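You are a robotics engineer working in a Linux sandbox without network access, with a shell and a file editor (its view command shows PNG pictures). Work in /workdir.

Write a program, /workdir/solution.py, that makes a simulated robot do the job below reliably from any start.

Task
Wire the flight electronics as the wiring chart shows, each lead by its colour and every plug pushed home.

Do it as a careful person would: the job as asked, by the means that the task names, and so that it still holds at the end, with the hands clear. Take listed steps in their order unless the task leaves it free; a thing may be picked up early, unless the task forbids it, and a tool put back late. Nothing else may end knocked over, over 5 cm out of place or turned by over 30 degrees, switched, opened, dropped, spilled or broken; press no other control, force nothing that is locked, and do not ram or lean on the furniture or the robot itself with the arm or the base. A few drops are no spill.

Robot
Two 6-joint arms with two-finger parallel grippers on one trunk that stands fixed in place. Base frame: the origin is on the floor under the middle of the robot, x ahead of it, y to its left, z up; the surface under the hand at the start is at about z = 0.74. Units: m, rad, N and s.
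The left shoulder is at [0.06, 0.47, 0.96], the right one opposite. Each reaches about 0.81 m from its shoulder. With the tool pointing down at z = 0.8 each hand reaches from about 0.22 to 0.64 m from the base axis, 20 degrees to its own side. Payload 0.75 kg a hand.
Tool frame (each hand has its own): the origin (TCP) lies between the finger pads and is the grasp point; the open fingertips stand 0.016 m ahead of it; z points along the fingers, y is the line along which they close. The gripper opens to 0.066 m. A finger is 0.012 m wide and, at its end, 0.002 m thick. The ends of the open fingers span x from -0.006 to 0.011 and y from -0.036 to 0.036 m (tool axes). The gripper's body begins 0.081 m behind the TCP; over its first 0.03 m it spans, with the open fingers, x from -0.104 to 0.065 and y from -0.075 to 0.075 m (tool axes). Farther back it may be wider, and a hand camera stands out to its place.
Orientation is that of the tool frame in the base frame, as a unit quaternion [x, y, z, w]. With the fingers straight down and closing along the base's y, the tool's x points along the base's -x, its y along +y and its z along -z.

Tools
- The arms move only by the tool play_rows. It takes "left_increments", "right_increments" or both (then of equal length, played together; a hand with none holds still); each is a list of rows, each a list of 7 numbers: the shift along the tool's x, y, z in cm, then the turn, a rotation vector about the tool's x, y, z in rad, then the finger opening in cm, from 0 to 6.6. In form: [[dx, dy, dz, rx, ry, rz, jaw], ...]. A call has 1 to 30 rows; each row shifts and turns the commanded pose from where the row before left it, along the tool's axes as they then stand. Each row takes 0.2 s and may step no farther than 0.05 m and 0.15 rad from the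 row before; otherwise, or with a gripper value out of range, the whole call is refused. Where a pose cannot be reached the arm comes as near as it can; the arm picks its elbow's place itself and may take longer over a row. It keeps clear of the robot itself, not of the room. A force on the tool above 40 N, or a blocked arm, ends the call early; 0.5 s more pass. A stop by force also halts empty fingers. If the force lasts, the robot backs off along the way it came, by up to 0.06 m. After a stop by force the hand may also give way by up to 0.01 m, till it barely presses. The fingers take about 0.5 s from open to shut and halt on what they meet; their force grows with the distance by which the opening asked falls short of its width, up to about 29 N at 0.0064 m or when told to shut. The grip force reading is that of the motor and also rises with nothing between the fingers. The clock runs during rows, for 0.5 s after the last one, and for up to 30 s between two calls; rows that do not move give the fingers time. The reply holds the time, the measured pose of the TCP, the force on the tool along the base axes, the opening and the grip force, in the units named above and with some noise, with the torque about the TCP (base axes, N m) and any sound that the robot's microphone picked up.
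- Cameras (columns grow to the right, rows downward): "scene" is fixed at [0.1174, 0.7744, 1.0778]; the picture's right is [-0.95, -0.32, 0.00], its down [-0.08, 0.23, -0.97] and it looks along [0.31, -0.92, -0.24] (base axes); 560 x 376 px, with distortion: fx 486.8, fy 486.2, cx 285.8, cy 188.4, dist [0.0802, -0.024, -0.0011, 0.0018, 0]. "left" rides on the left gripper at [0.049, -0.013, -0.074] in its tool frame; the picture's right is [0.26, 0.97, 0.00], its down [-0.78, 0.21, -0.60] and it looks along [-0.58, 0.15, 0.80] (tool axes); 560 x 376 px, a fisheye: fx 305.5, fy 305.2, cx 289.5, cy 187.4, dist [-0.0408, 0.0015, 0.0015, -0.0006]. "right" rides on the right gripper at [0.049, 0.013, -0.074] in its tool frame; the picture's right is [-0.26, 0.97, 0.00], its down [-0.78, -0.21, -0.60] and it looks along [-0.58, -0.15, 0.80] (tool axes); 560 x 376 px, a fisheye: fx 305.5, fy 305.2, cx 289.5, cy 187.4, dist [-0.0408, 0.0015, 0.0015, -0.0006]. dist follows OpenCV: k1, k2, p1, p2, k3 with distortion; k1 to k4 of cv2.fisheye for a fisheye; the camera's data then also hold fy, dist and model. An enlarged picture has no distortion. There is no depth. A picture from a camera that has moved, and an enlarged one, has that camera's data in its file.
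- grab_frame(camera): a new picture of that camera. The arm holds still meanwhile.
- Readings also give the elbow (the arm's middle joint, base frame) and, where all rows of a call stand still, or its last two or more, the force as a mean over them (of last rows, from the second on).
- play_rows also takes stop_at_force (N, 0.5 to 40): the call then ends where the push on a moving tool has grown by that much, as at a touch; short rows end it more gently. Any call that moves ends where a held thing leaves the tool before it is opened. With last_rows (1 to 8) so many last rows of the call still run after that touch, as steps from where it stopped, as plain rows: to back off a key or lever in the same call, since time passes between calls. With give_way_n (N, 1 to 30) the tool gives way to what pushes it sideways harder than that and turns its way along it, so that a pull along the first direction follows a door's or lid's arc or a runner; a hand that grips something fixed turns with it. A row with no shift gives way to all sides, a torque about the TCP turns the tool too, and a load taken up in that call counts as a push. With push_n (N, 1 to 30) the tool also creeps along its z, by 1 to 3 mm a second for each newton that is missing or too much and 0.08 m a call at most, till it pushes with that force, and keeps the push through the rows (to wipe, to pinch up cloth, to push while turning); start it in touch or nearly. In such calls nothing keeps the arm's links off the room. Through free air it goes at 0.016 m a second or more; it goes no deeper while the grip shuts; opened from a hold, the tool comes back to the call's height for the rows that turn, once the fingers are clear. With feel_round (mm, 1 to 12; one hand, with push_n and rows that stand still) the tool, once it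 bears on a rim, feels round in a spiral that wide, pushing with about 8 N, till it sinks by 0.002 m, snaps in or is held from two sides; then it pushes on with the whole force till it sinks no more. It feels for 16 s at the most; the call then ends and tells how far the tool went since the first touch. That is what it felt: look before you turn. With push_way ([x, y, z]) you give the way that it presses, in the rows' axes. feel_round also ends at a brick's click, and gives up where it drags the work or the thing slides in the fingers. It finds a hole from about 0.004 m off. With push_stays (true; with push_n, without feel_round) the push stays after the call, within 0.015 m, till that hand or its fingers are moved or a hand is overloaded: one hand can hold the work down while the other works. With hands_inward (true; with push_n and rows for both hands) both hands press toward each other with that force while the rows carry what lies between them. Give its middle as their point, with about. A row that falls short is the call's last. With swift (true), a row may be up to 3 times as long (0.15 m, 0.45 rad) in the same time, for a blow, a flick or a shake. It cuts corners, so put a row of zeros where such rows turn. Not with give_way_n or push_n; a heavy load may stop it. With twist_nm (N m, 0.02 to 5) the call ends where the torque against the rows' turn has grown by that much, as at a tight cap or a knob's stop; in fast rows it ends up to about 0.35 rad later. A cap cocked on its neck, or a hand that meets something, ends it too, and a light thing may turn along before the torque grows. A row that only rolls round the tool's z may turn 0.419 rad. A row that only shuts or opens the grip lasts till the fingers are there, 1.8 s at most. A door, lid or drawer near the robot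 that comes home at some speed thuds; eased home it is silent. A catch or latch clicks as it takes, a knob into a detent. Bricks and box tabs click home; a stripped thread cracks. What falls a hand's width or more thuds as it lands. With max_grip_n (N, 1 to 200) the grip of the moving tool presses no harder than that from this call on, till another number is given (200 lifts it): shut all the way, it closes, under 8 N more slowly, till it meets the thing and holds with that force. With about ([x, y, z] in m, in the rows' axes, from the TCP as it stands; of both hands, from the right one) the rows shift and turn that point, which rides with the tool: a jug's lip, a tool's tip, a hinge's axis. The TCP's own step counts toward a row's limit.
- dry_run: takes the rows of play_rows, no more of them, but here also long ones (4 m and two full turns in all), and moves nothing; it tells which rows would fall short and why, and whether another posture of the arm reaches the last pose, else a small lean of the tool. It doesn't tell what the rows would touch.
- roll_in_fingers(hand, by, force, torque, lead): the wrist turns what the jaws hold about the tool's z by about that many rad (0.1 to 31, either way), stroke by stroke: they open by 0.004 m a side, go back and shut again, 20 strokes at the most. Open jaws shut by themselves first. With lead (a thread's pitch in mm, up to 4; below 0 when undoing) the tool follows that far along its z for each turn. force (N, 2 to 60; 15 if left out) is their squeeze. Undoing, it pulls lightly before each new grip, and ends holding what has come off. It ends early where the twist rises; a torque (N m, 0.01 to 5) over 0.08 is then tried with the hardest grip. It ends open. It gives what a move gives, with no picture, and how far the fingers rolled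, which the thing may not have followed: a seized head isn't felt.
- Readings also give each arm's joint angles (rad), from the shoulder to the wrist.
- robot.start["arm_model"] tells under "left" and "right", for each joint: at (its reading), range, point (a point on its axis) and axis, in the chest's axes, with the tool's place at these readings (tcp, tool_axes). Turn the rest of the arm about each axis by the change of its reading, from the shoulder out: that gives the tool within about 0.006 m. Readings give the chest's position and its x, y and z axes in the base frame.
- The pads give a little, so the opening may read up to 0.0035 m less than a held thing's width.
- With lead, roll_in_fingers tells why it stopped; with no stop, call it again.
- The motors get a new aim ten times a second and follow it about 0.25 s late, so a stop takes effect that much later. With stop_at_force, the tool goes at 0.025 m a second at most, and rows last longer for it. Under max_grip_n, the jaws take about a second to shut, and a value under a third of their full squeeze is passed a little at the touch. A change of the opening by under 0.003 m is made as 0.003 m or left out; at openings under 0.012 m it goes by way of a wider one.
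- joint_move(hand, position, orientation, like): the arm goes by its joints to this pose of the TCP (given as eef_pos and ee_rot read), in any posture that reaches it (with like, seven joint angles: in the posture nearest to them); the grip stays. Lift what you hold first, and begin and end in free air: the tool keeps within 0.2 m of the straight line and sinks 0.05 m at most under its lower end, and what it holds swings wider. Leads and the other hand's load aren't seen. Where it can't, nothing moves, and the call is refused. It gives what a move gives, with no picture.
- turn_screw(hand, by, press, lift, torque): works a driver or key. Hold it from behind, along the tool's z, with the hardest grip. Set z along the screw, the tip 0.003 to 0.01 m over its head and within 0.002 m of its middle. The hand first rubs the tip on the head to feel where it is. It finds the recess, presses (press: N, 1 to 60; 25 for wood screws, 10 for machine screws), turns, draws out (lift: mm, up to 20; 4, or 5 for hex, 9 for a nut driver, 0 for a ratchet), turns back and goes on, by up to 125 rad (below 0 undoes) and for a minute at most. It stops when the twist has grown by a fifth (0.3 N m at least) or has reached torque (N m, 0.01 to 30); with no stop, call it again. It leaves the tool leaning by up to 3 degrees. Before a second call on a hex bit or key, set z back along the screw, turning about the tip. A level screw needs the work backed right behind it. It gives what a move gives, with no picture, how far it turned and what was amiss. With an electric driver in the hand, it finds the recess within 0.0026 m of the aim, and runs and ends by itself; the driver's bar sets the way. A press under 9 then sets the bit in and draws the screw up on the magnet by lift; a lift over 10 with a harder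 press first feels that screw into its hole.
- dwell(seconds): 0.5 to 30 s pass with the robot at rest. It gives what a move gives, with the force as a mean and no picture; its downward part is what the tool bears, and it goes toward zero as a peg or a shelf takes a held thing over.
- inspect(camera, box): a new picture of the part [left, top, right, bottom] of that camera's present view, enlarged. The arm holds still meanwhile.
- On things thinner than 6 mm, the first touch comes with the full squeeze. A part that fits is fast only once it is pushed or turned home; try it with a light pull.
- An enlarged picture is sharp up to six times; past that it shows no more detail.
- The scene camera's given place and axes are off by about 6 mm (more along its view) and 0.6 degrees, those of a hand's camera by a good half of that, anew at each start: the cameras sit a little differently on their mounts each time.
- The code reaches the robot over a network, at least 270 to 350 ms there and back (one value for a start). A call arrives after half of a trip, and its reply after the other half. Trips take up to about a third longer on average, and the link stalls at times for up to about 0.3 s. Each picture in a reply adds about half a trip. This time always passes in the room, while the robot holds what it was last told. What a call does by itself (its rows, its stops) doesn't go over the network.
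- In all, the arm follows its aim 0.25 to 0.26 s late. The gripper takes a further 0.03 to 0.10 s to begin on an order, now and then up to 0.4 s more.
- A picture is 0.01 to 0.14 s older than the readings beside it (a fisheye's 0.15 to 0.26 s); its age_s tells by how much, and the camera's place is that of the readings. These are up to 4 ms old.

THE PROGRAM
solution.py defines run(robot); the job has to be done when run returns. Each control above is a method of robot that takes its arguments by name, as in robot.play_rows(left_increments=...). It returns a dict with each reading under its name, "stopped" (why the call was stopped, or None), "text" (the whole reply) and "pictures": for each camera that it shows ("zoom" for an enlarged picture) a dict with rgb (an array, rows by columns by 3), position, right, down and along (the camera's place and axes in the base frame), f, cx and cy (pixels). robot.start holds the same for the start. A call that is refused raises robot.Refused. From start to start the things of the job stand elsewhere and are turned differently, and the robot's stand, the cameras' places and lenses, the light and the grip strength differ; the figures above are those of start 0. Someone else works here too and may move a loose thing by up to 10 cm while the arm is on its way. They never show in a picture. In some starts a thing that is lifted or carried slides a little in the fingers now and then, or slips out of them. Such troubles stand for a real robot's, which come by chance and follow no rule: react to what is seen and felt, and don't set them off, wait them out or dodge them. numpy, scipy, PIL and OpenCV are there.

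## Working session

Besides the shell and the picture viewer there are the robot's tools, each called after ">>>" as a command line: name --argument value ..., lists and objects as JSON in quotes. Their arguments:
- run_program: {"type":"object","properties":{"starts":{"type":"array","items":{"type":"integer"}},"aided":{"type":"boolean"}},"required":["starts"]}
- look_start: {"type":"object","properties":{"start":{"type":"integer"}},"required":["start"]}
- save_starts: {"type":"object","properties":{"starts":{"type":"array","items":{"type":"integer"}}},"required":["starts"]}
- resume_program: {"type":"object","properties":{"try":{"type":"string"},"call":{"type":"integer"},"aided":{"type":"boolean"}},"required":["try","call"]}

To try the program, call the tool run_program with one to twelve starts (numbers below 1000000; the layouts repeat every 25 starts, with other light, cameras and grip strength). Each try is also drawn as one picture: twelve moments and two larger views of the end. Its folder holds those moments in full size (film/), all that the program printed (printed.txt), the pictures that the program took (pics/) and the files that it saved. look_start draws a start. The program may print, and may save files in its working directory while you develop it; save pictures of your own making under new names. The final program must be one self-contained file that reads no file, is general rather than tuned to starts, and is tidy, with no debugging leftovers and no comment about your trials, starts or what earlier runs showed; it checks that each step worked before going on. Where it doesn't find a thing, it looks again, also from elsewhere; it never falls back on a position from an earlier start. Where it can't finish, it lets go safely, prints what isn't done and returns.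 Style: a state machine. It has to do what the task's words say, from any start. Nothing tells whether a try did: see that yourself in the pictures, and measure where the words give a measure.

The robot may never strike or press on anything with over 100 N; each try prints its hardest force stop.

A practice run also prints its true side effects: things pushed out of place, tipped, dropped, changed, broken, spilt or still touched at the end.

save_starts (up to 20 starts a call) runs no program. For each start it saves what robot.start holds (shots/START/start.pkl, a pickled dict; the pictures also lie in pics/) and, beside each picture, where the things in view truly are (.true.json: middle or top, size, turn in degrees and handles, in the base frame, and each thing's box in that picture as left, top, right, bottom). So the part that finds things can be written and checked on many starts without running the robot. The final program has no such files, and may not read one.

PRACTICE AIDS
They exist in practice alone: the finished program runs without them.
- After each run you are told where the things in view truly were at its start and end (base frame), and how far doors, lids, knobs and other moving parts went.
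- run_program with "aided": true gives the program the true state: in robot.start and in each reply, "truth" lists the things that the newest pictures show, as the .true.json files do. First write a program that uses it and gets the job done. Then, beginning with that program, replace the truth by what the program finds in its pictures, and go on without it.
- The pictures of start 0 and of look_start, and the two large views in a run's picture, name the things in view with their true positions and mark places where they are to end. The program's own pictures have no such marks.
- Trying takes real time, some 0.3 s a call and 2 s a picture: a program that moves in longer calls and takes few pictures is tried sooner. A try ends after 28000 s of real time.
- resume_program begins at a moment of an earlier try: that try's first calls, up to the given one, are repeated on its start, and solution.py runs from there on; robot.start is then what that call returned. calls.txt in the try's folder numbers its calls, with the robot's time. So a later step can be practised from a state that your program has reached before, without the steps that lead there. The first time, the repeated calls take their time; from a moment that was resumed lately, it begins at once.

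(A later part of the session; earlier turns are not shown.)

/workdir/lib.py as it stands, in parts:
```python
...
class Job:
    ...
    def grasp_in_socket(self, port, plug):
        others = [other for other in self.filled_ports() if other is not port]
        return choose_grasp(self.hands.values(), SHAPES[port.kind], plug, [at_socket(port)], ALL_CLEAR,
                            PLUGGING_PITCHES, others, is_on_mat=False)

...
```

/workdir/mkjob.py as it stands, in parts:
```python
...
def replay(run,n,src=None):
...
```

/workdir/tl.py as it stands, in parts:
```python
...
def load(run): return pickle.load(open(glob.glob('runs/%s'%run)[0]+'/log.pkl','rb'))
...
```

View /workdir/tmp/mz.png

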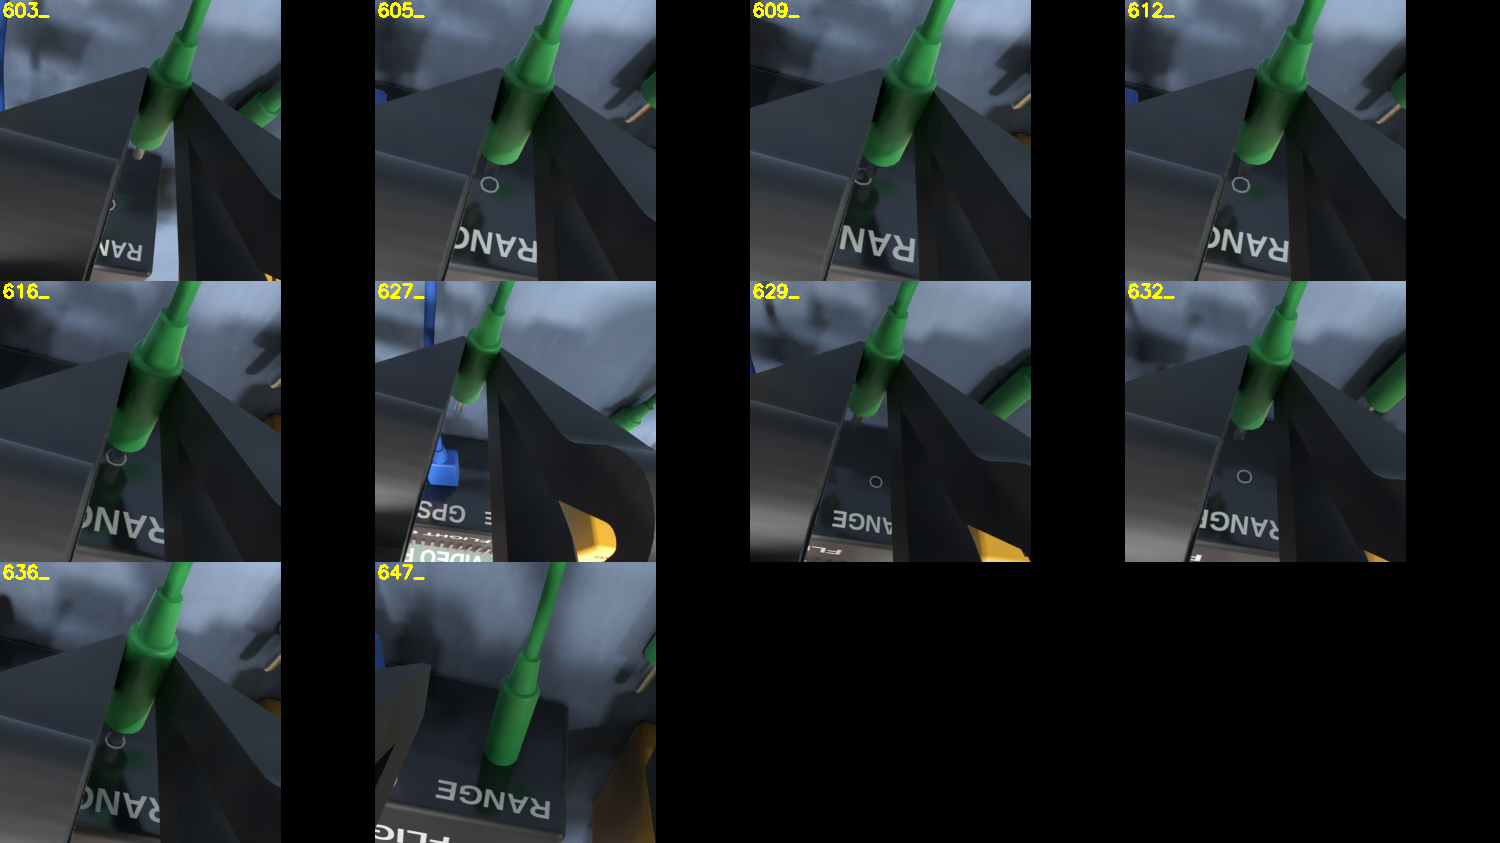

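>>> run_program --starts '[183]'

```text
start 183: the program ran to its end; ended at 1120 s after 619 calls; force stops 0; side effects: none; picture: runs/036_start183/film.png
truly, at the start (base frame, m): green lead middle [0.386, 0.091, 0.742]; green plug middle [0.507, 0.124, 0.745], turned -88.0 degrees; green plug middle [0.509, 0.068, 0.745], turned -88.0 degrees; blue lead middle [0.345, 0.177, 0.742]; blue plug middle [0.463, 0.213, 0.745], turned -86.0 degrees; blue plug middle [0.467, 0.157, 0.745], turned -86.0 degrees; red lead middle [0.36, -0.166, 0.743]; red plug middle [0.481, -0.165, 0.746], turned -99.0 degrees; red plug middle [0.473, -0.22, 0.746], turned -104.0 degrees; yellow lead middle [0.366, -0.076, 0.743]; yellow plug middle [0.47, -0.006, 0.746], turned -69.0 degrees; yellow plug middle [0.489, -0.058, 0.746], turned -72.0 degrees; orange lead middle [0.388, -0.377, 0.743]; orange plug middle [0.506, -0.361, 0.746], turned -93.0 degrees; orange plug middle [0.51, -0.417, 0.746], turned -97.0 degrees; white lead middle [0.368, -0.303, 0.743]
truly, at the end (base frame, m): green lead middle [0.431, 0.132, 0.756]; green plug middle [0.548, 0.22, 0.772], turned -91.0 degrees; green plug middle [0.548, 0.048, 0.772], turned -90.0 degrees; blue lead middle [0.43, 0.084, 0.755]; blue plug middle [0.545, 0.13, 0.772], turned -90.0 degrees; blue plug middle [0.545, 0.006, 0.772], turned -90.0 degrees; red lead middle [0.432, -0.111, 0.755]; red plug middle [0.546, -0.036, 0.772], turned -89.0 degrees; red plug middle [0.545, -0.153, 0.773], turned -91.0 degrees; yellow lead middle [0.444, -0.18, 0.757]; yellow plug middle [0.547, -0.078, 0.772], turned -90.0 degrees; yellow plug middle [0.547, -0.315, 0.772], turned -91.0 degrees; orange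 lead middle [0.427, -0.226, 0.757]; orange plug middle [0.546, -0.197, 0.772], turned -90.0 degrees; orange plug middle [0.545, -0.272, 0.773], turned -91.0 degrees; white lead middle [0.427, -0.394, 0.757]
```

```bash
cd /workdir; ls src; cat src/*hand*.py
```

```text
a_geom.py
b_words.py
c_bench.py
d_plug.py
e_arm.py
f_hand.py
g_plan.py
h_cords.py
i_order.py
j_job.py
# ---------------------------------------------------------------------------------------------
# The hands: fingers and camera, and where they truly are at the bench.
# ---------------------------------------------------------------------------------------------

FINGERTIP = np.array([7.5, 0, 16]) * MM  # the corner of the fingers' ends that is nearest the camera
PAD_MIDDLE = 2.5 * MM
PAD_GIVE = 1.5 * MM                      # by this much a held plug reads narrower than it is

# Sections through a finger in the tool frame: z, least and greatest x, least and greatest y beyond the opening.
FINGER = np.array([[16, -2.5, 7.5, 0, 2], [-10, -7, 15, 2.6, 12], [-35, -11, 21, 5, 28], [-81, -19, 30, 10, 42]]) * MM
GRIPPER_BODY = np.array([[x, y, z] for x in (-104, -20, 65) for y in (-75, 0, 75) for z in (-81, -111)]) * MM

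LONGEST_WIND_UP = 0.066                  # by which the command may lead the tool round the waist

# How far the readings may be off, and over how long a way such an error lasts: first each joint's angle and the
# bench's place, then what is left over in the camera's pose.
ERROR_SIZES = np.r_[np.array([0.7, 0.5, 0.7, 3.5, 1.8, 2.5]) * DEG, [4 * MM] * 3, [2 * MM] * 3, [0.6 * DEG] * 3]
ERROR_SPANS = np.repeat([150.0, 0.1], [9, 6])


def finger_corners(opening, side, sections=FINGER):
    return np.array([[x, side * (opening / 2 + out), z] for z, front, back, inner, outer in sections
                     for x in (front, back) for out in (inner, outer)])


def mount_by_fingertips(picture, mount, opening):
    """Moves the camera's place on the gripper to where the fingertips show it. Returns it and the match."""
    cell, margin = 0.2 * MM, 65
    outline = np.array([[-14.5, 2.6], [-9.7, 0], [0, 0], [0, 1.2], [-1.8, 7]]) * MM
    points, inward = along_outline(outline, 0.3 * MM, closed=False)
    low, size = outline.min(axis=0), np.ceil(np.ptp(outline, axis=0) / cell).astype(int) + 1
    x, y = np.meshgrid(*[first + np.arange(-margin, count + margin) * cell for first, count in zip(low, size)],
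                       indexing="ij")
    normal, pull, match = np.zeros((3, 3)), np.zeros(3), 1.0
    for side in (-1, 1):
        tip = FINGERTIP + side * (opening - 0.9 * MM) / 2 * EY
        pixels = picture.project(apply(inverse(mount), tip + np.stack([x, side * y, 0 * x], axis=-1)))
        scores = edge_matches(sample(picture.grey, pixels), picture.shows(pixels), (points - low) / cell, -inward, size)
        ray = unit(tip + np.r_[(highest(scores) - margin) * cell * [1, side], 0] - mount[:3, 3])
        across = np.eye(3) - np.outer(ray, ray)
        normal, pull, match = normal + across, pull + across @ tip, min(match, scores.max())
    return pose(np.linalg.solve(normal, pull), mount[:3, :3]), match


class Hand(Arm):
    """An arm that tracks, by the labels in its pictures, how far its readings are off.

    A `place` is a true pose of the tool in the bench frame.
    """

    def __init__(self, robot, side):
        super().__init__(robot, side)
        self.read(robot.dwell(seconds=1.0))
        self.lens = Picture(robot.grab_frame(camera=side)["pictures"][side])
        self.mount = self.true_mount = inverse(self.tool) @ self.lens.read
        self.mounts, self.tint = [], mat_tint(self.lens)
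        self.calibrate(self.lens)
        self.set_bench(None)
        self.is_parked = False

    def calibrate(self, picture):
        mount = self.mount
        for _ in range(2):
            mount, match = mount_by_fingertips(picture, mount, self.width)
        if match > 0.75:
            self.mounts.append(mount[:3, 3])
            self.true_mount = pose(np.median(self.mounts, axis=0), mount[:3, :3])

    def set_bench(self, bench):
        self.bench, self.last_seen_from = bench, self.tool
        self.errors, self.covariance = np.zeros(len(ERROR_SIZES)), np.diag(ERROR_SIZES ** 2)

    def leftover(self):
        return self.errors[9:] + np.r_[self.errors[6:9], 0, 0, 0]

    def camera(self):
        twist = inverse(self.forward(self.joints)[0]) @ self.forward(self.joints + self.errors[:6])[0]
        return stepped(inverse(self.bench) @ self.tool @ twist @ self.true_mount, self.leftover())

    def place(self):
        return self.camera() @ inverse(self.true_mount)

    def in_base(self, place):
        return self.bench @ stepped(place @ self.true_mount, -self.leftover()) @ inverse(self.true_mount)

    def reading_at(self, place):
        joints = self.solve(self.in_base(place), self.home_joints(place))[0]
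        return self.in_base(place) @ inverse(self.forward(joints)[0]) @ self.forward(joints - self.errors[:6])[0]

    def move(self, *places, stride):
        self.is_parked = False
        self.go(*map(self.reading_at, places), stride=stride)

    def shift(self, *steps):
        """Shifts the command, without any turn, by each (vector in the bench's axes, rows)."""
        aims = [self.aim]
        for vector, rows in steps:
            step = np.r_[self.bench[:3, :3] @ vector / rows, 0, 0, 0]
            for _ in range(rows):
                aims.append(stepped(aims[-1], step))
        self.play(aims[1:] + aims[-1:] * SETTLING_ROWS)

    def press(self, rest, force, point):
        """Commands beyond the pose `rest` so that the soft joints push this point of the tool toward the units.

        The waist is softest. Where it would have to wind up too far, the socket bears a side load.
        """
        tool, slopes = self.forward(self.joints)
        slopes = slopes[:3] + np.cross(slopes[3:].T, tool[:3, :3] @ point).T
        ahead, aside = self.bench[:3, :2].T @ slopes
        most = LONGEST_WIND_UP * STIFFNESS[0] / np.linalg.norm(slopes[:, 0])
        side_load = (np.clip(force * ahead[0], -most, most) - force * ahead[0]) / aside[0]
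        joints = self.solve(rest, self.aim_joints)[0] + (force * ahead + side_load * aside) / STIFFNESS
        self.play(line(self.aim, self.forward(joints)[0], 0.01))

    def relax(self):
        self.play(line(self.aim, self.forward(self.joints - self.sag)[0], 0.04, 0.12))

    def photograph(self, points=None, widest=140):
        """A plain picture, or an enlarged one that holds these points of the tool frame, within so many pixels."""
        if points is None:
            picture = Picture(self.robot.grab_frame(camera=self.side)["pictures"][self.side])
        else:
            pixels = self.lens.project(apply(inverse(self.true_mount), np.asarray(points)))
            half = np.clip(np.ptp(pixels, axis=0).max() / 2 + 8, 60, widest)
            middle = np.clip((pixels.min(axis=0) + pixels.max(axis=0)) / 2, half, self.lens.size - half)
            box = np.round(np.r_[middle - half, middle + half]).astype(int).tolist()
            picture = Picture(self.robot.inspect(camera=self.side, box=box)["pictures"]["zoom"])
        self.read_from(picture)
        picture.mat = mat_colour(picture, self.tint)
        for side in (-1, 1):
            for upper in (1, 2, 3):
                corners = finger_corners(self.width, side, FINGER[upper - 1:upper + 1])
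                picture.hide(apply(inverse(self.true_mount), corners), rank=1 + int(side * self.mount[1, 3] > 0))
        return picture

    def read_from(self, picture):
        self.tool = picture.read @ inverse(self.mount)
        self.joints = self.solve(self.tool, self.joints)[0]

    def grow_doubt(self):
        """Allows for the way gone. Returns the covariance of the camera's pose and its slopes by the errors."""
        travel = step_between(self.last_seen_from, self.tool)
        kept = np.exp(-(np.linalg.norm(travel[:3]) + 0.3 * np.linalg.norm(travel[3:]) + 0.002) / ERROR_SPANS)
        self.errors, self.last_seen_from = kept * self.errors, self.tool
        self.covariance = np.outer(kept, kept) * self.covariance + np.diag((1 - kept ** 2) * ERROR_SIZES ** 2)
        tool, slopes = self.forward(self.joints + self.errors[:6])
        slopes[:3] += np.cross(slopes[3:].T, tool[:3, :3] @ self.true_mount[:3, 3]).T
        slopes = np.hstack([np.kron(np.eye(2), self.bench[:3, :3].T) @ slopes, np.eye(6, 3), np.eye(6)])
        return slopes @ self.covariance @ slopes.T, slopes

    def orient(self, picture):
        """Corrects the hand's place by the labels in its newest picture. Returns their fix."""
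        doubt, guess = self.grow_doubt()[0], self.camera()
        variances = np.diag(doubt)
        reach = 4 * np.sqrt(variances[:3].max() + variances[3:].max() * (guess[0, 3] ** 2 + guess[2, 3] ** 2))
        fix = locate(picture, guess, doubt, np.clip(reach, 0.004, 0.03))
        if fix.is_sound:
            self.adopt(fix)
        note("fix", self.side[0], "%.1f" % (1000 * reach), step_between(guess, self.camera()), "%.2f %d" % (fix.support, fix.is_sound), self.errors[:6] / DEG)
        picture.camera, picture.doubt = self.camera(), fix.covariance if fix.is_sound else doubt
        return fix

    def adopt(self, fix):
        """Shares out among the errors what lies between the camera's supposed pose and this fix."""
        doubt, slopes = self.grow_doubt()
        gain = self.covariance @ slopes.T @ np.linalg.inv(doubt)
        for _ in range(4):
            self.errors = self.errors + gain @ step_between(self.camera(), fix.camera)
        self.covariance = self.covariance - gain @ (doubt - fix.covariance - spread(0.1 * MM, 0.03 * DEG)) @ gain.T

    def ease(self, places):
        """How well the arm goes through these places in turn: 1 with room to spare, 0 or less if it cannot."""
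        angles, ease = self.solve(self.in_base(places[0]), self.home_joints(places[0]))[0], 1.0
        for place in places:
            angles, miss = self.solve(self.in_base(place), angles)
            joints = angles - self.errors[:6]
            room = np.minimum(joints - self.limits[:, 0], self.limits[:, 1] - joints)
            ease = min(ease, 1 - miss / (0.3 * MM), (joints[2] - 0.3) / 0.25, (joints[4] - 0.12) / 0.2,
                       (room[1] - 0.035) / 0.2, (room[[0, 3, 4, 5]].min() - 0.12) / 0.2)
            if ease < -0.3:
                break
        return ease

    def home_joints(self, place):
        """A posture with the elbow up and the wrist bent down, facing this place."""
        facing = heading(apply(self.bench, place[:3, 3]) - self.pivots[0])
        waist = self.zero[0] + wrapped(facing - heading(self.zero_tool[:3, 3] - self.pivots[0])) * self.axes[0, 2]
        return np.array([waist, 0.4, 1.3, 0, 1.2, self.zero[5] + waist - self.zero[0]])
```

```bash
cd /workdir; cat src/e_arm.py; cat > solution.py <<'E'
def run(robot):
    print(robot.start["text"][:900])
    print(robot.dwell(seconds=0.5)["text"][:500])
E
```

```text
# ---------------------------------------------------------------------------------------------
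# The arms.
# ---------------------------------------------------------------------------------------------

JOINTS = [0, 1, 3, 4, 5, 6]
STIFFNESS = np.array([65, 250, 280, 70, 140, 12])  # N m per rad
PLAY = np.array([3, 28, 17, 5, 5, 5]) * 0.001      # rad of command that friction swallows on a reversal
SAG = np.array([0, 7, 0, 5, -3, -3]) * 0.001       # reading less command, in the middle of that play
LEAST_BEND = 0.13                                  # rad, of the elbow
SETTLING_ROWS = 3
OPEN = 0.066


def tool_axes(yaw, pitch):
    """Fingers down, leaning forward by the pitch, closing across the heading."""
    return turn(yaw * EZ) @ turn(-pitch * EY) @ np.diag([-1.0, 1.0, -1.0])


def line(first, last, stride, swing=0.1):
    """Poses at even steps from the first (left out) to the last."""
    step = step_between(first, last)
    count = int(max(1, np.ceil(np.linalg.norm(step[:3]) / stride), np.ceil(np.linalg.norm(step[3:]) / swing)))
    return [stepped(first, step * (k + 1) / count) for k in range(count)]


class Halted(Exception):
    """A move ended early: on force, at the end of the arm's reach or because the held plug left the fingers."""


class Arm:
    """One arm. Its joints have play, so it keeps apart what it told and what it reads."""

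    def __init__(self, robot, side):
        self.robot, self.side = robot, side
        start = robot.start
        model = start["arm_model"][side]
        chest = pose(start["chest position"], square(np.transpose(start["chest axes"])))
        self.zero = np.array(model["at"])[JOINTS]
        self.limits = np.array(model["range"])[JOINTS]
        self.limits[2, 0] = LEAST_BEND
        self.pivots = apply(chest, np.array(model["point"])[JOINTS])
        self.axes = unit(np.array(model["axis"])[JOINTS] @ chest[:3, :3].T)
        self.zero_tool = chest @ pose(model["tcp"], square(np.transpose(model["tool_axes"])))
        self.sounds = []
        self.read(start)
        self.aim, self.aim_joints, self.sag = self.tool, self.joints, SAG.copy()
        self.jaw = OPEN

    def forward(self, joints):
        """The tool's pose at these joint angles, and its slopes."""
        frame, axes, pivots = np.eye(4), [], []
        for angle, axis, pivot in zip(joints - self.zero, self.axes, self.pivots):
            axes.append(frame[:3, :3] @ axis)
            pivots.append(apply(frame, pivot))
            swing = turn(angle * axis)
            frame = frame @ pose(pivot - swing @ pivot, swing)
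        tool = frame @ self.zero_tool
        return tool, np.vstack([np.cross(axes, tool[:3, 3] - pivots).T, np.transpose(axes)])

    def solve(self, target, joints):
        """The joint angles near these that come closest to a pose, and the distance left."""
        weights, (low, high) = np.array([1, 1, 1, 0.2, 0.2, 0.2]), self.limits.T
        for _ in range(60):
            tool, slopes = self.forward(joints)
            miss = step_between(tool, target) * weights
            slopes = slopes * weights[:, None]
            pull = slopes.T @ miss
            slopes[:, (joints <= low) & (pull < 0) | (joints >= high) & (pull > 0)] = 0
            damping = (1e-6 + 0.1 * np.linalg.norm(miss)) * np.eye(6)
            change = np.linalg.solve(slopes.T @ slopes + damping, slopes.T @ miss)
            if np.abs(change).max() < 1e-5:
                break
            joints = np.clip(joints + change * min(1, 0.3 / np.abs(change).max()), low, high)
        return joints, np.linalg.norm(miss)

    def read(self, reply):
        side = self.side
        self.tool = pose(reply[side + "_eef_pos"], Rotation.from_quat(reply[side + "_ee_rot"]).as_matrix())
        self.joints = self.solve(self.tool, np.array(reply[side + "_joint angles"])[JOINTS])[0]
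        self.force = np.array(reply[side + "_contact_force"], float)
        self.width = reply[side + "_gripper_width"]
        self.sounds += [sound for sound in ("snap", "click", "pop") if sound in str(reply.get("heard"))]

    def play(self, aims):
        """Sends the commanded pose through these poses."""
        rows = []
        for before, aim in zip([self.aim] + aims, aims):
            step = inverse(before) @ aim
            row = np.r_[100 * step[:3, 3], turn_of(step[:3, :3])]
            rows.append([*(row * (np.abs(row).max() > 1e-7)).tolist(), 100 * min(self.jaw, OPEN)])
        offsets = self.joints - self.aim_joints
        reply = self.robot.play_rows(**{self.side + "_increments": rows})
        self.read(reply)
        if reply["stopped"]:
            self.aim, self.aim_joints, self.sag = self.tool, self.joints, SAG.copy()
            raise Halted(reply["stopped"])
        if "out of reach" in reply["text"]:
            self.aim_joints = self.joints - offsets
            self.aim = self.forward(self.aim_joints)[0]
            raise Halted("out of reach")
        self.aim, self.aim_joints = aims[-1], self.solve(aims[-1], self.joints)[0]

    def follow(self, path):
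        """Moves the tool, as it is read, through these poses, taking up the joints' play."""
        joints, offsets, aims = self.joints, self.joints - self.aim_joints, []
        marks, sense = joints, np.zeros(6)
        for target in path:
            joints = self.solve(target, joints)[0]
            moved = np.abs(joints - marks) > 0.0006
            sense = np.where(moved, np.sign(joints - marks), sense)
            marks = np.where(moved, joints, marks)
            offsets = np.where(sense == 0, offsets, self.sag - sense * PLAY / 2)
            aim = self.forward(joints - offsets)[0]
            aims += line(aims[-1] if aims else self.aim, aim, 0.048, 0.14)
        before, aims = self.joints, aims + aims[-1:] * SETTLING_ROWS
        for first in range(0, len(aims), 30):
            self.play(aims[first:first + 30])
        offsets = self.joints - self.aim_joints
        shown = np.where((self.joints - before) * sense > 0.002, offsets + sense * PLAY / 2,
                         np.clip(self.sag, offsets - PLAY / 2, offsets + PLAY / 2))
        self.sag = self.sag + 0.6 * (shown - self.sag)

    def go(self, *targets, stride=0.03):
        path = []
        for target in targets:
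            path += line(path[-1] if path else self.tool, target, stride)
        self.follow(path)

    def grip(self, opening):
        self.jaw = opening
        self.play([self.aim] * 2)
```

>>> resume_program --try "035_start183" --call 567

```text
start 183: the program ran to its end; ended at 1036 s after 1 calls; force stops 0; side effects: rig green lead b is still touched; picture: runs/037_start183/film.png
truly, at the start (base frame, m): green lead middle [0.386, 0.091, 0.742]; green plug middle [0.507, 0.124, 0.745], turned -88.0 degrees; green plug middle [0.509, 0.068, 0.745], turned -88.0 degrees; blue lead middle [0.345, 0.177, 0.742]; blue plug middle [0.463, 0.213, 0.745], turned -86.0 degrees; blue plug middle [0.467, 0.157, 0.745], turned -86.0 degrees; red lead middle [0.36, -0.166, 0.743]; red plug middle [0.481, -0.165, 0.746], turned -99.0 degrees; red plug middle [0.473, -0.22, 0.746], turned -104.0 degrees; yellow lead middle [0.366, -0.076, 0.743]; yellow plug middle [0.47, -0.006, 0.746], turned -69.0 degrees; yellow plug middle [0.489, -0.058, 0.746], turned -72.0 degrees; orange lead middle [0.388, -0.377, 0.743]; orange plug middle [0.506, -0.361, 0.746], turned -93.0 degrees; orange plug middle [0.51, -0.417, 0.746], turned -97.0 degrees; white lead middle [0.368, -0.303, 0.743]
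truly, at the end (base frame, m): green lead middle [0.41, 0.075, 0.749]; green plug middle [0.519, 0.093, 0.746], turned -101.0 degrees; green plug middle [0.543, 0.047, 0.772], turned -89.0 degrees; blue lead middle [0.428, 0.069, 0.756]; blue plug middle [0.545, 0.13, 0.772], turned -90.0 degrees; blue plug middle [0.545, 0.006, 0.772], turned -90.0 degrees; red lead middle [0.431, -0.111, 0.755]; red plug middle [0.545, -0.036, 0.772], turned -90.0 degrees; red plug middle [0.546, -0.153, 0.772], turned -89.0 degrees; yellow lead middle [0.444, -0.179, 0.757]; yellow plug middle [0.547, -0.078, 0.772], turned -90.0 degrees; yellow plug middle [0.547, -0.315, 0.772], turned -90.0 degrees; orange lead middle [0.427, -0.226, 0.757]; orange plug middle [0.545, -0.197, 0.773], turned -90.0 degrees; orange plug middle [0.545, -0.272, 0.773], turned -90.0 degrees; white lead middle [0.427, -0.41, 0.756]
clock: 1034.3
left_eef_pos: [0.536, 0.0513, 0.7853]
left_ee_rot: [-0.002, 0.989, -0.021, 0.15]
left_contact_force: [-36.1, 17.7, 1.0]
left_torque: [-0.17, -0.17, -0.04]
left_gripper_width: 0.0096
left_finger_force: 24.0
left_joint angles: [0.778, 1.089, 0.0, 0.717, -0.202, 1.098, 0.852]
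left_elbow: [0.269, 0.2641, 1.0461]
right_eef_pos: [0.3365, -0.4394, 0.9357]
right_ee_rot: [0.003, 0.999, 0.001, 0.053]
right_contact_force: [-0.2, -0.8, -0.4]
right_torque: [0.05, -0.04, -0.02]
right_gripper_width: 0.045
right_finger_force: 0.1
right_joint angles: [0.119, -0.237, 0.0, 2.26, -0.014, 1.012, 0.131]
right_elbow: [0.048, -0.471, 1.2661]
left joints allow a turn about the tool's z of: [3.84, -2.094]
chest position: [-0.0002, -0.0001, 0.9601]
chest axes: [[1.0, 0.0, 0.0004], [0.0, 1.0, -0.0001], [-0.0004, 0.0001, 1.0]]
clock: 1036.1
left_eef_pos: [0.5355, 0.0508, 0.7848]
left_ee_rot: [-0.003, 0.988, -0.021, 0.15]
left_contact_force: [9.8, -10.6, 0.8]
left_mean force: [10.58, -10.82, 1.4]
left_torque: [0.27, 0.16, 0.09]
left_gripper_width: 0.0096
left_finger_force: 24.2
left_joint angles: [0.78, 1.089, 0.0, 0.719, -0.204, 1.096, 0.857]
left_elbow: [0.269, 0.2641, 1.0461]
right_eef_pos: [0.3365, -0.4394, 0.9357]
right_ee_rot: [0.003, 0.999, 0.001, 0.053]
right_contact_force: [0.3, 0.4, 1.0]
right_mean force: [0.
```

```bash
cd /workdir; cat > solution.py <<'E'
def show(r):
    print({k:v for k,v in r.items() if k not in ("text","pictures","arm_model") and not k.startswith(("right","chest"))})
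    print([l for l in r["text"].split("\n") if not l.startswith(("right","chest","left_"))])
def run(robot):
    show(robot.start)
    show(robot.play_rows(left_increments=[[0,0,0,0,0,0,0]]))
    show(robot.play_rows(left_increments=[[0,0,0,0,0,0,0]]))
E
```

```text
(no output)
```

>>> resume_program --try "035_start183" --call 567

```text
start 183: the program ran to its end; ended at 1037 s after 2 calls; force stops 0; side effects: rig green lead b is still touched; picture: runs/038_start183/film.png
truly, at the start (base frame, m): green lead middle [0.386, 0.091, 0.742]; green plug middle [0.507, 0.124, 0.745], turned -88.0 degrees; green plug middle [0.509, 0.068, 0.745], turned -88.0 degrees; blue lead middle [0.345, 0.177, 0.742]; blue plug middle [0.463, 0.213, 0.745], turned -86.0 degrees; blue plug middle [0.467, 0.157, 0.745], turned -86.0 degrees; red lead middle [0.36, -0.166, 0.743]; red plug middle [0.481, -0.165, 0.746], turned -99.0 degrees; red plug middle [0.473, -0.22, 0.746], turned -104.0 degrees; yellow lead middle [0.366, -0.076, 0.743]; yellow plug middle [0.47, -0.006, 0.746], turned -69.0 degrees; yellow plug middle [0.489, -0.058, 0.746], turned -72.0 degrees; orange lead middle [0.388, -0.377, 0.743]; orange plug middle [0.506, -0.361, 0.746], turned -93.0 degrees; orange plug middle [0.51, -0.417, 0.746], turned -97.0 degrees; white lead middle [0.368, -0.303, 0.743]
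truly, at the end (base frame, m): green lead middle [0.41, 0.075, 0.749]; green plug middle [0.519, 0.093, 0.746], turned -101.0 degrees; green plug middle [0.543, 0.047, 0.772], turned -89.0 degrees; blue lead middle [0.428, 0.069, 0.756]; blue plug middle [0.545, 0.13, 0.772], turned -90.0 degrees; blue plug middle [0.545, 0.006, 0.772], turned -90.0 degrees; red lead middle [0.431, -0.111, 0.755]; red plug middle [0.545, -0.036, 0.772], turned -90.0 degrees; yellow lead middle [0.444, -0.179, 0.757]; yellow plug middle [0.547, -0.078, 0.772], turned -90.0 degrees; yellow plug middle [0.547, -0.315, 0.772], turned -90.0 degrees; orange lead middle [0.427, -0.226, 0.757]; orange plug middle [0.545, -0.272, 0.773], turned -90.0 degrees; white lead middle [0.427, -0.41, 0.756]; white plug middle [0.545, -0.358, 0.773], turned -90.0 degrees; white plug middle [0.545, -0.445, 0.772], turned -90.0 degrees
{'stopped': None, 'clock': 1034.3, 'left_eef_pos': [0.536, 0.0513, 0.7853], 'left_ee_rot': [-0.002, 0.989, -0.021, 0.15], 'left_contact_force': [-36.1, 17.7, 1.0], 'left_torque': [-0.17, -0.17, -0.04], 'left_gripper_width': 0.0096, 'left_finger_force': 24.0, 'left_joint angles': [0.778, 1.089, 0.0, 0.717, -0.202, 1.098, 0.852], 'left_elbow': [0.269, 0.2641, 1.0461], "left joints allow a turn about the tool's z of": [3.84, -2.094]}
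['clock: 1034.3', "left joints allow a turn about the tool's z of: [3.84, -2.094]"]
{'stopped': None, 'clock': 1035.8, 'left_eef_pos': [0.5355, 0.0508, 0.7848], 'left_ee_rot': [-0.003, 0.988, -0.021, 0.15], 'left_contact_force': [10.0, -10.8, 0.9], 'left_mean force': [10.69, -10.9, 1.45], 'left_torque': [0.27, 0.15, 0.09], 'left_gripper_width': 0.0096, 'left_finger_force': 24.2, 'left_joint angles': [0.78, 1.089, 0.0, 0.719, -0.204, 1.096, 0.857], 'left_elbow': [0.269, 0.2641, 1.0461], "left joints allow a turn about the tool's z of": [3.84, -2.094]}
['clock: 1035.8', "left joints allow a turn about the tool's z of: [3.84, -2.094]"]
{'stopped': None, 'clock': 1036.9, 'left_eef_pos': [0.5355, 0.0508, 0.7848], 'left_ee_rot': [-0.003, 0.988, -0.021, 0.15], 'left_contact_force': [9.9, -10.9, 0.8], 'left_mean force': [9.83, -10.44, 1.33], 'left_torque': [0.23, 0.2, 0.1], 'left_gripper_width': 0.0096, 'left_finger_force': 23.9, 'left_joint angles': [0.78, 1.089, 0.0, 0.719, -0.204, 1.096, 0.857], 'left_elbow': [0.269, 0.2641, 1.0461], "left joints allow a turn about the tool's z of": [3.84, -2.094]}
['clock: 1036.9', "left joints allow a turn about the tool's z of: [3.84, -2.094]"]
```

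```bash
cd /workdir; cp sol_035.py solution.py; cat > t_silent.py <<'E'
import pickle,glob,numpy as np
for f in sorted(glob.glob('runs/03[1-6]_*/log.pkl')):
    st,L=pickle.load(open(f,'rb'))
    R=[(i+1,k,o) for i,(n,k,o,_) in enumerate(L) if n=='play_rows']
    for (i,k,o),(j,k2,o2) in zip(R,R[1:]):
        for s in ('left','right'):
            F=np.array(o[s+'_contact_force']); F2=np.array(o2[s+'_contact_force'])
            if np.linalg.norm(F)>35.5 or (o['stopped'] and 'force' in o['stopped'] and s+'_increments' in k):
                d=1000*(np.array(o2[s+'_eef_pos'])-o[s+'_eef_pos'])
                print(f[5:17],i,s[0],'%.1f'%np.linalg.norm(F),'STOP' if o['stopped'] else '','->',F2.round(0),'STOP' if o2['stopped'] else '',d.round(0))
E
python3 t_silent.py; cat src/g_plan.py | sed -n 1,175p
```

```text
031_start73/ 204 l 37.7  -> [-15.  16.   0.]  [ 0.  0. -0.]
031_start73/ 225 l 9.4 STOP -> [-3.  5. -4.]  [0. 0. 0.]
031_start73/ 528 r 35.8  -> [-33.  -4.  -3.]  [ 0.  0. -0.]
031_start75/ 271 r 36.0  -> [1. 1. 2.]  [-0. -0.  0.]
031_start78/ 414 l 37.9  -> [-13.  13.   0.]  [ 0. -1.  0.]
031_start81/ 280 r 36.2  -> [-28. -12.  -6.]  [ 4. -1.  1.]
031_start82/ 288 r 35.9  -> [ 0.  2. -1.]  [-0. -0. -0.]
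031_start82/ 593 l 11.5 STOP -> [-2.  1. -1.]  [0. 0. 0.]
031_start84/ 147 r 36.1  -> [-10.  -6.  -2.]  [-0. -0.  0.]
031_start84/ 347 l 3.5 STOP -> [-6.  6. -3.]  [-0.  0.  0.]
031_start86/ 405 l 37.7  -> [-10.  12.  -0.]  [ 0.  1. -0.]
031_start88/ 135 l 40.6  -> [-11.  12.  -2.]  [ 0.  1. -0.]
031_start88/ 155 l 39.1  -> [ 2. -3. -0.]  [-0.  1. -0.]
032_start101 188 r 39.3  -> [-11. -13.  -2.]  [-0.  0.  0.]
032_start101 326 l 18.5 STOP -> [ 2. -2. -2.]  [-0.  0.  0.]
032_start101 344 l 38.8  -> [ 1. -2. -0.]  [0. 1. 0.]
032_start101 363 l 36.7  -> [-14.  16.  -1.]  [0. 1. 1.]
032_start101 556 r 35.9  -> [-29. -14.  -5.]  [4. 0. 0.]
032_start105 486 r 38.0  -> [-3. -1.  1.]  [ 0. -0.  0.]
032_start107 232 r 36.1  -> [ 0. -0.  1.]  [-0. -0. -0.]
032_start107 494 l 38.7  -> [-6.  6.  0.]  [-0.  0.  0.]
032_start107 568 l 5.9 STOP -> [-8. 13. -4.]  [0. 0. 0.]
032_start108 317 r 36.5  -> [-14. -15.   2.]  [-0. -0.  0.]
032_start108 475 l 8.1 STOP -> [ 11. -11.  -5.]  [-13.  -0.  46.]
032_start90/ 173 l 40.3  -> [-5.  7.  1.]  [-0. -1.  1.]
032_start90/ 371 r 37.2  -> [ 5.  3. -0.]  [-0.  0.  0.]
032_start90/ 508 r 37.6  -> [7. 7. 4.]  [0. 1. 0.]
032_start90/ 553 r 40.0  -> [-5. -1.  3.]  [-0.  0.  0.]
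032_start92/ 165 l 36.0  -> [ 4. -4.  2.] STOP [ 0. -0.  1.]
032_start92/ 166 l 6.0 STOP -> [ 7. -9. -3.]  [-0.  0.  0.]
032_start95/ 81 l 35.8  -> [  8. -11.   2.] STOP [ 1. -2. -0.]
032_start95/ 82 l 13.4 STOP -> [ 2. -4. -4.]  [-0.  0.  0.]
032_start96/ 83 l 35.8  -> [-16.  -0.  -5.]  [0. 0. 0.]
032_start96/ 85 l 23.0 STOP -> [-2.  2. -1.]  [0. 0. 0.]
032_start96/ 175 l 10.0 STOP -> [-8.  9. -1.]  [0. 0. 0.]
032_start96/ 303 r 35.7  -> [-3. -2.  1.]  [-0.  1. -0.]
032_start99/ 211 r 20.3 STOP -> [10. 11. -1.]  [-0.  0. -0.]
032_start99/ 257 r 38.1  -> [-2. -1.  1.]  [-0. -1.  0.]
032_start99/ 310 r 36.7  -> [-7. -4. -0.]  [-0. -1.  1.]
033_start126 322 l 36.1  -> [-10.  14.  -0.] STOP [0. 1. 1.]
033_start126 323 l 17.5 STOP -> [ 2. -2. -3.]  [-0.  0. -0.]
033_start130 119 l 36.9  -> [ 10. -13.  -2.]  [-0.  0.  0.]
033_start132 290 r 36.8  -> [4. 5. 2.]  [ 0. -0.  0.]
033_start132 424 r 37.8  -> [ 7.  5. -1.]  [ 0. -0. -0.]
033_start133 323 r 36.9  -> [-12. -15.  -3.]  [ 0. -0. -1.]
033_start135 382 r 40.4  -> [-1. -0. -0.]  [-0.  0.  0.]
033_start135 472 l 36.5  -> [-29.  18.  -1.]  [0. 0. 0.]
033_start135 619 r 36.9  -> [-1. -0.  4.]  [-0. -0. -0.]
033_start137 207 l 35.8  -> [-17.  18.   4.]  [-0.  0.  0.]
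033_start137 265 l 2.5 STOP -> [-3.  3.  0.]  [0. 0. 0.]
033_start137 281 l 1.6 STOP -> [-2.  2. -2.]  [-0.  0.  0.]
033_start139 309 r 36.3  -> [-28.  -1.  -2.]  [ 4.  0. -0.]
033_start139 391 l 36.6  -> [ 2. -4. -0.]  [-0. -0.  0.]
033_start139 466 l 35.8  -> [-22.   3.   4.]  [ 1. -1.  0.]
033_start139 469 l 11.1 STOP -> [  9. -10.  -3.]  [-0.  0.  0.]
033_start144 200 r 37.6  -> [-13. -18.  -1.]  [-0.  0.  0.]
033_start144 505 r 37.1  -> [8. 3. 0.]  [0. 0. 0.]
033_start147 287 r 35.8  -> [-4. -4. -2.]  [ 0.  0. -0.]
033_start148 484 r 36.8  -> [ 0. -0.  0.]  [ 0. -0.  0.]
033_start148 562 r 36.9  -> [7. 8. 1.]  [ 0. -0. -0.]
034_start150 373 l 35.9  -> [-22.  10.  -3.]  [3. 0. 0.]
034_start150 441 l 35.6  -> [-34.  18.   4.]  [ 0. -1.  0.]
034_start150 442 l 38.3  -> [-4.  3. -2.]  [-0.  0. -0.]
034_start153 419 r 35.5  -> [4. 3. 2.]  [-0. -0.  0.]
034_start153 509 l 35.6  -> [-20.   9.  -3.]  [4. 0. 0.]
034_start159 83 r 38.6  -> [-0.  3.  1.]  [-0. -0.  0.]
034_start159 202 l 36.1  -> [-30.  14.  -1.]  [4. 0. 1.]
034_start161 459 l 37.1  -> [-18.  18.   2.]  [-0.  1.  0.]
034_start163 236 r 35.6  -> [-25.  -7.  -0.]  [0. 0. 0.]
034_start163 366 r 35.5  -> [-33.  -3.  -2.]  [3. 0. 1.]
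034_start163 453 r 37.8  -> [-2. -2.  0.]  [-0. -1.  0.]
034_start163 517 r 35.5  -> [-34.  -1.  -2.]  [0. 0. 0.]
034_start165 172 r 36.8  -> [-1. -0.  1.]  [-0.  1.  0.]
034_start165 218 l 38.9  -> [ 6. -5. -0.]  [-0. -1.  0.]
036_start183 500 l 36.3  -> [-10.  15.  -2.]  [-1. -1.  0.]
036_start183 533 l 39.0  -> [-8.  5.  2.]  [-0. -1.  0.]
# ---------------------------------------------------------------------------------------------
# Grasps: where and how to take a plug.
# ---------------------------------------------------------------------------------------------

CARRY_HEIGHT = 0.062   # of a carried plug
TRAVEL_HEIGHT = 0.10   # of the empty tool
STAGING_GAP = 0.045    # from here the mat is behind a held plug in the picture
MAT_CLEARANCE = 2.8 * MM  # of the open fingertips, which come forward as they shut
FINGER_ROOM = 4.5 * MM  # a finger's end needs this much free mat beside a plug
LEAST_SPARE = -1.5 * MM  # with less room than that, a plug is first drawn clear
BEST_STATION = 18 * MM
PLUGGING_STATIONS = np.array([15, 18, 21]) * MM
BOOT_STATION = 37 * MM
MOVING_STATIONS = np.array([9, 12, 15, 18, 21, 24, 37, 50, 62]) * MM
PLUGGING_PITCHES = np.arange(15, 46, 5) * DEG
MOVING_PITCHES = np.array([15, 5, 25, 35, -10, 45]) * DEG
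TIPPING_ROLLS = np.array([-25, 38]) * DEG  # of the tool as it takes a plug that lies on its edge, and as it lets go
ALL_CLEAR = {BEST_STATION: (0.03, 0.03)}


def middle_of(plug):
    return apply(plug, np.array([-0.015, 0, 0]))


def distance(plug, other):
    return np.linalg.norm((middle_of(plug) - middle_of(other))[:2])


def at_socket(port, depth=None, up=0.0):
    """The plug's pose with its nose this deep in the socket (home if not given)."""
    nose = SHAPES[port.kind].nose
    return pose(port.place + [0 if depth is None else depth - nose, 0, up])


def way_in(port):
    """The poses through which a carried plug comes to its socket."""
    return [at_socket(port, -STAGING_GAP, up=CARRY_HEIGHT - SOCKET_HEIGHT),
            at_socket(port, -STAGING_GAP, up=0.004), at_socket(port)]


def raised(place, height):
    """The tool drawn back along its fingers till it stands that much higher."""
    return shifted(place, height / place[2, 2] * place[:3, 2])


def strikes(place, opening, ports):
    """Whether the gripper would touch the mat, the units, the chart, the wall or the plugs in these ports."""
    if any(z < (0.05 if x > -0.06 else 0.008) for x, _, z in apply(place, GRIPPER_BODY)):
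        return True
    fingers = [finger_corners(opening, side) for side in (-1, 1)]
    fingers += [(corners[4:] + corners[:-4]) / 2 for corners in fingers]
    x, y, z = apply(place, np.vstack([GRIPPER_BODY] + fingers)).T
    if np.any((x > -0.002) & (z < UNIT_HEIGHT + 0.018) | (x > 0.045 + 0.17 * z) | (y < MAT_ENDS[0])):
        return True
    for port in ports:
        shape = SHAPES[port.kind]
        x, y, z = apply(inverse(place), port.place - np.outer(np.arange(0, 0.052, 0.004), EX)).T
        front, back, _, outer = (np.interp(-z, -FINGER[:, 0], column) for column in FINGER.T[1:])
        radius = np.where(np.arange(len(x)) * 0.004 < shape.length, shape.width / 2, 0.004) + 0.001
        if np.any((z < FINGERTIP[2] + radius) & (x > front - 0.005) & (x < back + 0.005)
                  & (np.abs(y) < opening / 2 + outer + radius)):
            return True
    return False


def clutter(picture, colour, points):
    """How much the picture shows other leads, and the lead of that colour, at a grid of points."""
    pixels = picture.project(apply(inverse(picture.camera), points))
    rgb, seen = sample(picture.rgb, pixels), picture.shows_freely(pixels) & (points[..., 0] < -0.006)
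    others = np.max([likeness(rgb, other, picture.mat) for other in LEADS if other != colour], axis=0)
    return others * seen, likeness(rgb, colour, picture.mat) * seen


def free_room(picture, shape, plug):
    """For each station along a lying plug, how far it is free to the right and left of its axis, and above.

    The room above counts as less than the plug's half width where a cord lies on it.
    """
    def solid(mask):
        return cv2.morphologyEx(mask.astype(np.uint8), cv2.MORPH_OPEN, np.ones((4, 4), np.uint8))

    cell = 0.5 * MM
    along, aside = np.meshgrid(np.arange(-0.08, 0.01, cell), np.arange(-0.03, 0.0301, cell), indexing="ij")
    top, half = (0.35 * np.where(along > -shape.length, size, 6 * MM) for size in (shape.height, shape.width))
    others, own = clutter(picture, shape.colour, apply(plug, np.stack([along, aside, top], axis=-1)))
    is_plug = (along < -2 * MM) & (along > shape.back) & (np.abs(aside) < half)
    count, patches = cv2.connectedComponents(solid(others - own > 0.6))
    across = [k for k in range(1, count) if min((patches[part] == k).sum() for part in (is_plug, ~is_plug)) > 40]
    crossed = along[np.isin(patches, across) & is_plug]
    hide_plug(picture, shape, inverse(picture.camera) @ plug, 0.7 * MM)
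    points = apply(plug, np.stack([along, aside, 0 * along + CORD_RADIUS - shape.height / 2], axis=-1))
    others, own = clutter(picture, shape.colour, points)
    taken = solid(np.maximum(others, own * ((along > shape.back) | (np.abs(aside) > 0.012))) > 0.55) > 0
    rooms = {}
    for station in MOVING_STATIONS:
        blocked = aside[taken & (np.abs(along + station) < 0.009)]
        above = shape.width_at(station) / 2 - cell if np.any(np.abs(crossed + station) < 0.009) else 0.03
        rooms[station] = np.array([-blocked[blocked <= 0].max(initial=-0.03),
                                   blocked[blocked >= 0].min(initial=0.03), above])
    return rooms


def is_covered(shape, rooms, up_to=BOOT_STATION):
    """Whether a cord seems to lie across the plug, between its nose and this station."""
    return any(min(room) < shape.width / 2 for station, room in rooms.items() if station <= up_to)


def is_way_free(picture, shape, plug, spot, station):
    """Whether fingers that hold the plug there meet no other lead on the straight way to the spot."""
    fingers = np.array([[-station, side * (shape.width / 2 + MM), 0] for side in (-1, 0, 1)])
    points = np.linspace(apply(plug, fingers), apply(spot, fingers), 2 + int(distance(plug, spot) / (1.5 * MM)))
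    points[..., 2] = 2 * CORD_RADIUS
    return (clutter(picture, shape.colour, points)[0] > 0.55).sum() < 3


def squared(plug):
    """The plug's pose without any roll."""
    level = unit(np.cross(EZ, plug[:3, 0]))
    return pose(plug[:3, 3], np.c_[plug[:3, 0], level, np.cross(plug[:3, 0], level)])


class Grasp:
    """A way to take a plug: with which hand and lean, how far behind its shoulder, and how far apart the fingers."""

    def __init__(self, hand, shape, pitch, roll, station, room, is_on_mat=True):
        self.hand, self.shape, self.pitch, self.roll, self.station = hand, shape, pitch, roll, station
        self.width = shape.width_at(station)
        self.spare = np.min(room) - self.width / 2 - FINGER_ROOM
        right, left = np.clip((np.array(room[:2]) - self.width / 2 - 2.5 * MM) / 2, 2 * MM, (4.5 if roll else 7) * MM)
        self.opening, self.aside = self.width + right + left, (left - right) / 2
        clearance = MAT_CLEARANCE if station < shape.length else MAT_CLEARANCE / 2
        clearance += (self.opening / 2 + MM) * np.sin(abs(roll))
        self.reach = (shape.height / 2 - clearance) / np.cos(roll) if is_on_mat else 8 * MM

    def place(self, plug, is_shut=False):
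        """The tool's place at the plug, its fingertips by `reach` beyond the plug's axis.

        The tool leans along with a plug whose nose clearly points up or down.
        """
        dip = np.clip(-np.arcsin(plug[2, 0]), -25 * DEG, 25 * DEG)
        axes = tool_axes(heading(plug[:3, 0]), self.pitch - dip + np.clip(dip, -5 * DEG, 5 * DEG))
        axes = turn(self.roll * plug[:3, 0]) @ axes
        beyond = (self.reach - (FINGERTIP[0] - PAD_MIDDLE) * np.sin(abs(self.pitch))) / np.cos(self.pitch)
        pad = np.array([PAD_MIDDLE, 0, FINGERTIP[2] - beyond])
        return pose(apply(plug, -self.station * EX) + (not is_shut) * self.aside * axes[:, 1] - axes @ pad, axes)

    def held(self, plug):
        """The plug's pose in the tool frame once the fingers have centred and squared it."""
        return inverse(self.place(plug, is_shut=True)) @ squared(plug)


def way_through(*places):
    return [places[0]] + [place for first, last in zip(places, places[1:]) for place in line(first, last, 0.07, 0.3)]


def lifted(plug):
    """Where a plug goes from the mat: up and a little back, clear of the plugs that are in."""
    place = plug[:3, 3] - 0.015 * plug[:3, 0]
    return pose([min(place[0], -0.05), place[1], CARRY_HEIGHT], plug[:3, :3])


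def choose_grasp(hands, shape, plug, goals, rooms, pitches, ports, roll=0.0, is_on_mat=True):
    """The easiest grasp with which a hand can take the plug and carry it through the goal poses, or None."""
    best, least = None, np.inf
    for hand, pitch in itertools.product(hands, pitches):
        grasps = [Grasp(hand, shape, pitch, roll, station, room, is_on_mat) for station, room in rooms.items()]
        grasps = [grasp for grasp in grasps if not strikes(grasp.place(plug), grasp.opening, ports)]
        if not grasps:
            continue
        grasp = max(grasps, key=lambda way: min(way.spare, 0.004) - 0.2 * abs(way.station - BEST_STATION))
        tool = inverse(grasp.held(plug))
        lever = abs(apply(hand.bench, goals[-1][:3, 3])[1] - hand.pivots[0, 1])
        cost = abs(pitch - 17 * DEG) / (10 * DEG) + 5 * lever - min(grasp.spare, 0) / MM
        if cost < least and not strikes(goals[-1] @ tool, grasp.width, ports if roll else []):
            over = pose(lifted(plug)[:3, 3])
```

```bash
cd /workdir; sed -n 175,190p src/g_plan.py; cat mkjob.py; cat ed.py
```

```text
            over = pose(lifted(plug)[:3, 3])
            ease = hand.ease(way_through(*(goal @ tool for goal in [over, plug, lifted(plug)] + goals)))
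            if ease > 0 and cost + 2 * (1 - ease) < least:
                best, least = grasp, cost + 2 * (1 - ease)
    return best


def viewing_place(hand, point, ports):
    """A place from which the hand's camera sees a point of the mat between the open fingers, or None."""
    facing = heading(apply(hand.bench, point) - hand.pivots[0])
    for yaw, pitch in [(yaw, pitch) for yaw in (0, facing / 2) for pitch in np.array([3, 12, 22, 32]) * DEG]:
        axes = tool_axes(yaw, pitch)
        eye = hand.true_mount[:3, 3]
        ray = axes @ unit(FINGERTIP * [0.5, 0, 1] - eye)
        place = pose(point + ray * 0.185 / ray[2] - axes @ eye, axes)
        if hand.ease([place]) > 0.3 and not strikes(place, OPEN, ports):
# rebuild a Job by replaying a log through lib (no robot):  job=replay(run,n)
import pickle,glob,sys
import numpy as np
def replay(run,n,src=None):
    d=sorted(glob.glob('/workdir/runs/%s*'%run),key=len)[0]
    s,L=pickle.load(open(d+'/log.pkl','rb'))
    G={'__name__':'sol'}; exec(compile(open(src or d+'/solution.py').read(),'solution.py','exec'),G)
    class Stop(Exception): pass
    class R:
        Refused=KeyError; start=s; i=0
        def __getattr__(r,name):
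            def f(**k):
                if r.i>=n: raise Stop()
                assert L[r.i][0]==name,(r.i,name); r.i+=1; return L[r.i-1][2]
            return f
    job=G['Job'](R())
    try: job.run()
    except Stop: pass
    return job,G,L
def sub(fn,a,b):
    fn='/workdir/src/'+[f for f in __import__('os').listdir('/workdir/src') if f.startswith(fn)][0]
    s=open(fn).read(); assert s.count(a)==1,(fn,a[:60],s.count(a)); open(fn,'w').write(s.replace(a,b))
def between(fn,a,b,new):
    fn='/workdir/src/'+[f for f in __import__('os').listdir('/workdir/src') if f.startswith(fn)][0]
    s=open(fn).read(); assert s.count(a)==1,(a,s.count(a)); i=s.index(a); j=s.index(b,i+1) if b else len(s); open(fn,'w').write(s[:i]+new+s[j:])
```

```bash
cd /workdir; cat > t_askew.py <<'E'
import mkjob,numpy as np,pickle
job,G,L=mkjob.replay('036_start183',612)
pickle.dump(None,open('tmp/x','wb'))
D=np.pi/180
for name,port in G['PORTS'].items():
    row=[]
    for yaw in (-14,-8,-4,0,4,8,14):
        plug=G['at_socket'](port)@G['pose']([-0.001,0,0],G['turn']([0,0,yaw*D]))
        g=job.grasp_in_socket(port,plug)
        row.append('--- ' if g is None else g.hand.side[0]+'%d '%round(g.pitch/D))
    for pitch in (-14,-8,8,14):
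        plug=G['at_socket'](port)@G['pose']([-0.001,0,0],G['turn']([0,pitch*D,0]))
        g=job.grasp_in_socket(port,plug)
        row.append('--- ' if g is None else g.hand.side[0]+'%d '%round(g.pitch/D))
    print('%-26s'%name,*row)
print({l.colour:l.tries for l in job.leads}, G['TRIES_PER_LEAD'])
E
time python3 t_askew.py
```

```text
RANGE FINDER DATA          l20  l20  l15  l15  l15  l20  l20  l20  l20  l15  l20 
POSITIONING UNIT DATA      l20  l20  l15  l15  l15  l20  l20  l20  l20  l15  l20 
FLIGHT COMPUTER RANGE      l25  l25  l25  l25  l25  l25  l30  l30  l30  l25  l35 
FLIGHT COMPUTER GPS        l35  l35  l35  l35  l40  ---  ---  l40  l40  l40  l45 
FLIGHT COMPUTER POWER      ---  r30  r30  r30  r30  r30  r30  r35  r35  r30  r40 
FLIGHT COMPUTER LINK       r20  r20  r20  r20  r20  r20  r20  r25  r25  r25  r30 
POWER MODULE 5 V           r20  r20  r15  r15  r15  r20  r20  r20  r20  r15  r20 
POWER MODULE 12 V          r20  r20  r15  r15  r15  r20  r20  r20  r20  r15  r20 
VIDEO RADIO POWER          r20  r20  r15  r15  r15  r20  r20  r20  r20  r15  r20 
VIDEO RADIO LINK           r20  r20  r15  r15  r15  r20  r20  r20  r20  r15  r20 
VIDEO RADIO VIDEO          r20  r20  r15  r15  r15  r20  r20  r20  r20  r15  r20 
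SURVEY CAMERA VIDEO        r20  r20  r15  r15  r15  r20  r20  r20  r20  r15  r20 
{'green': 3, 'blue': 2, 'red': 3, 'yellow': 3, 'orange': 2, 'white': 3} 16
real	0m55.124s
user	0m54.475s
sys	0m1.096s
```

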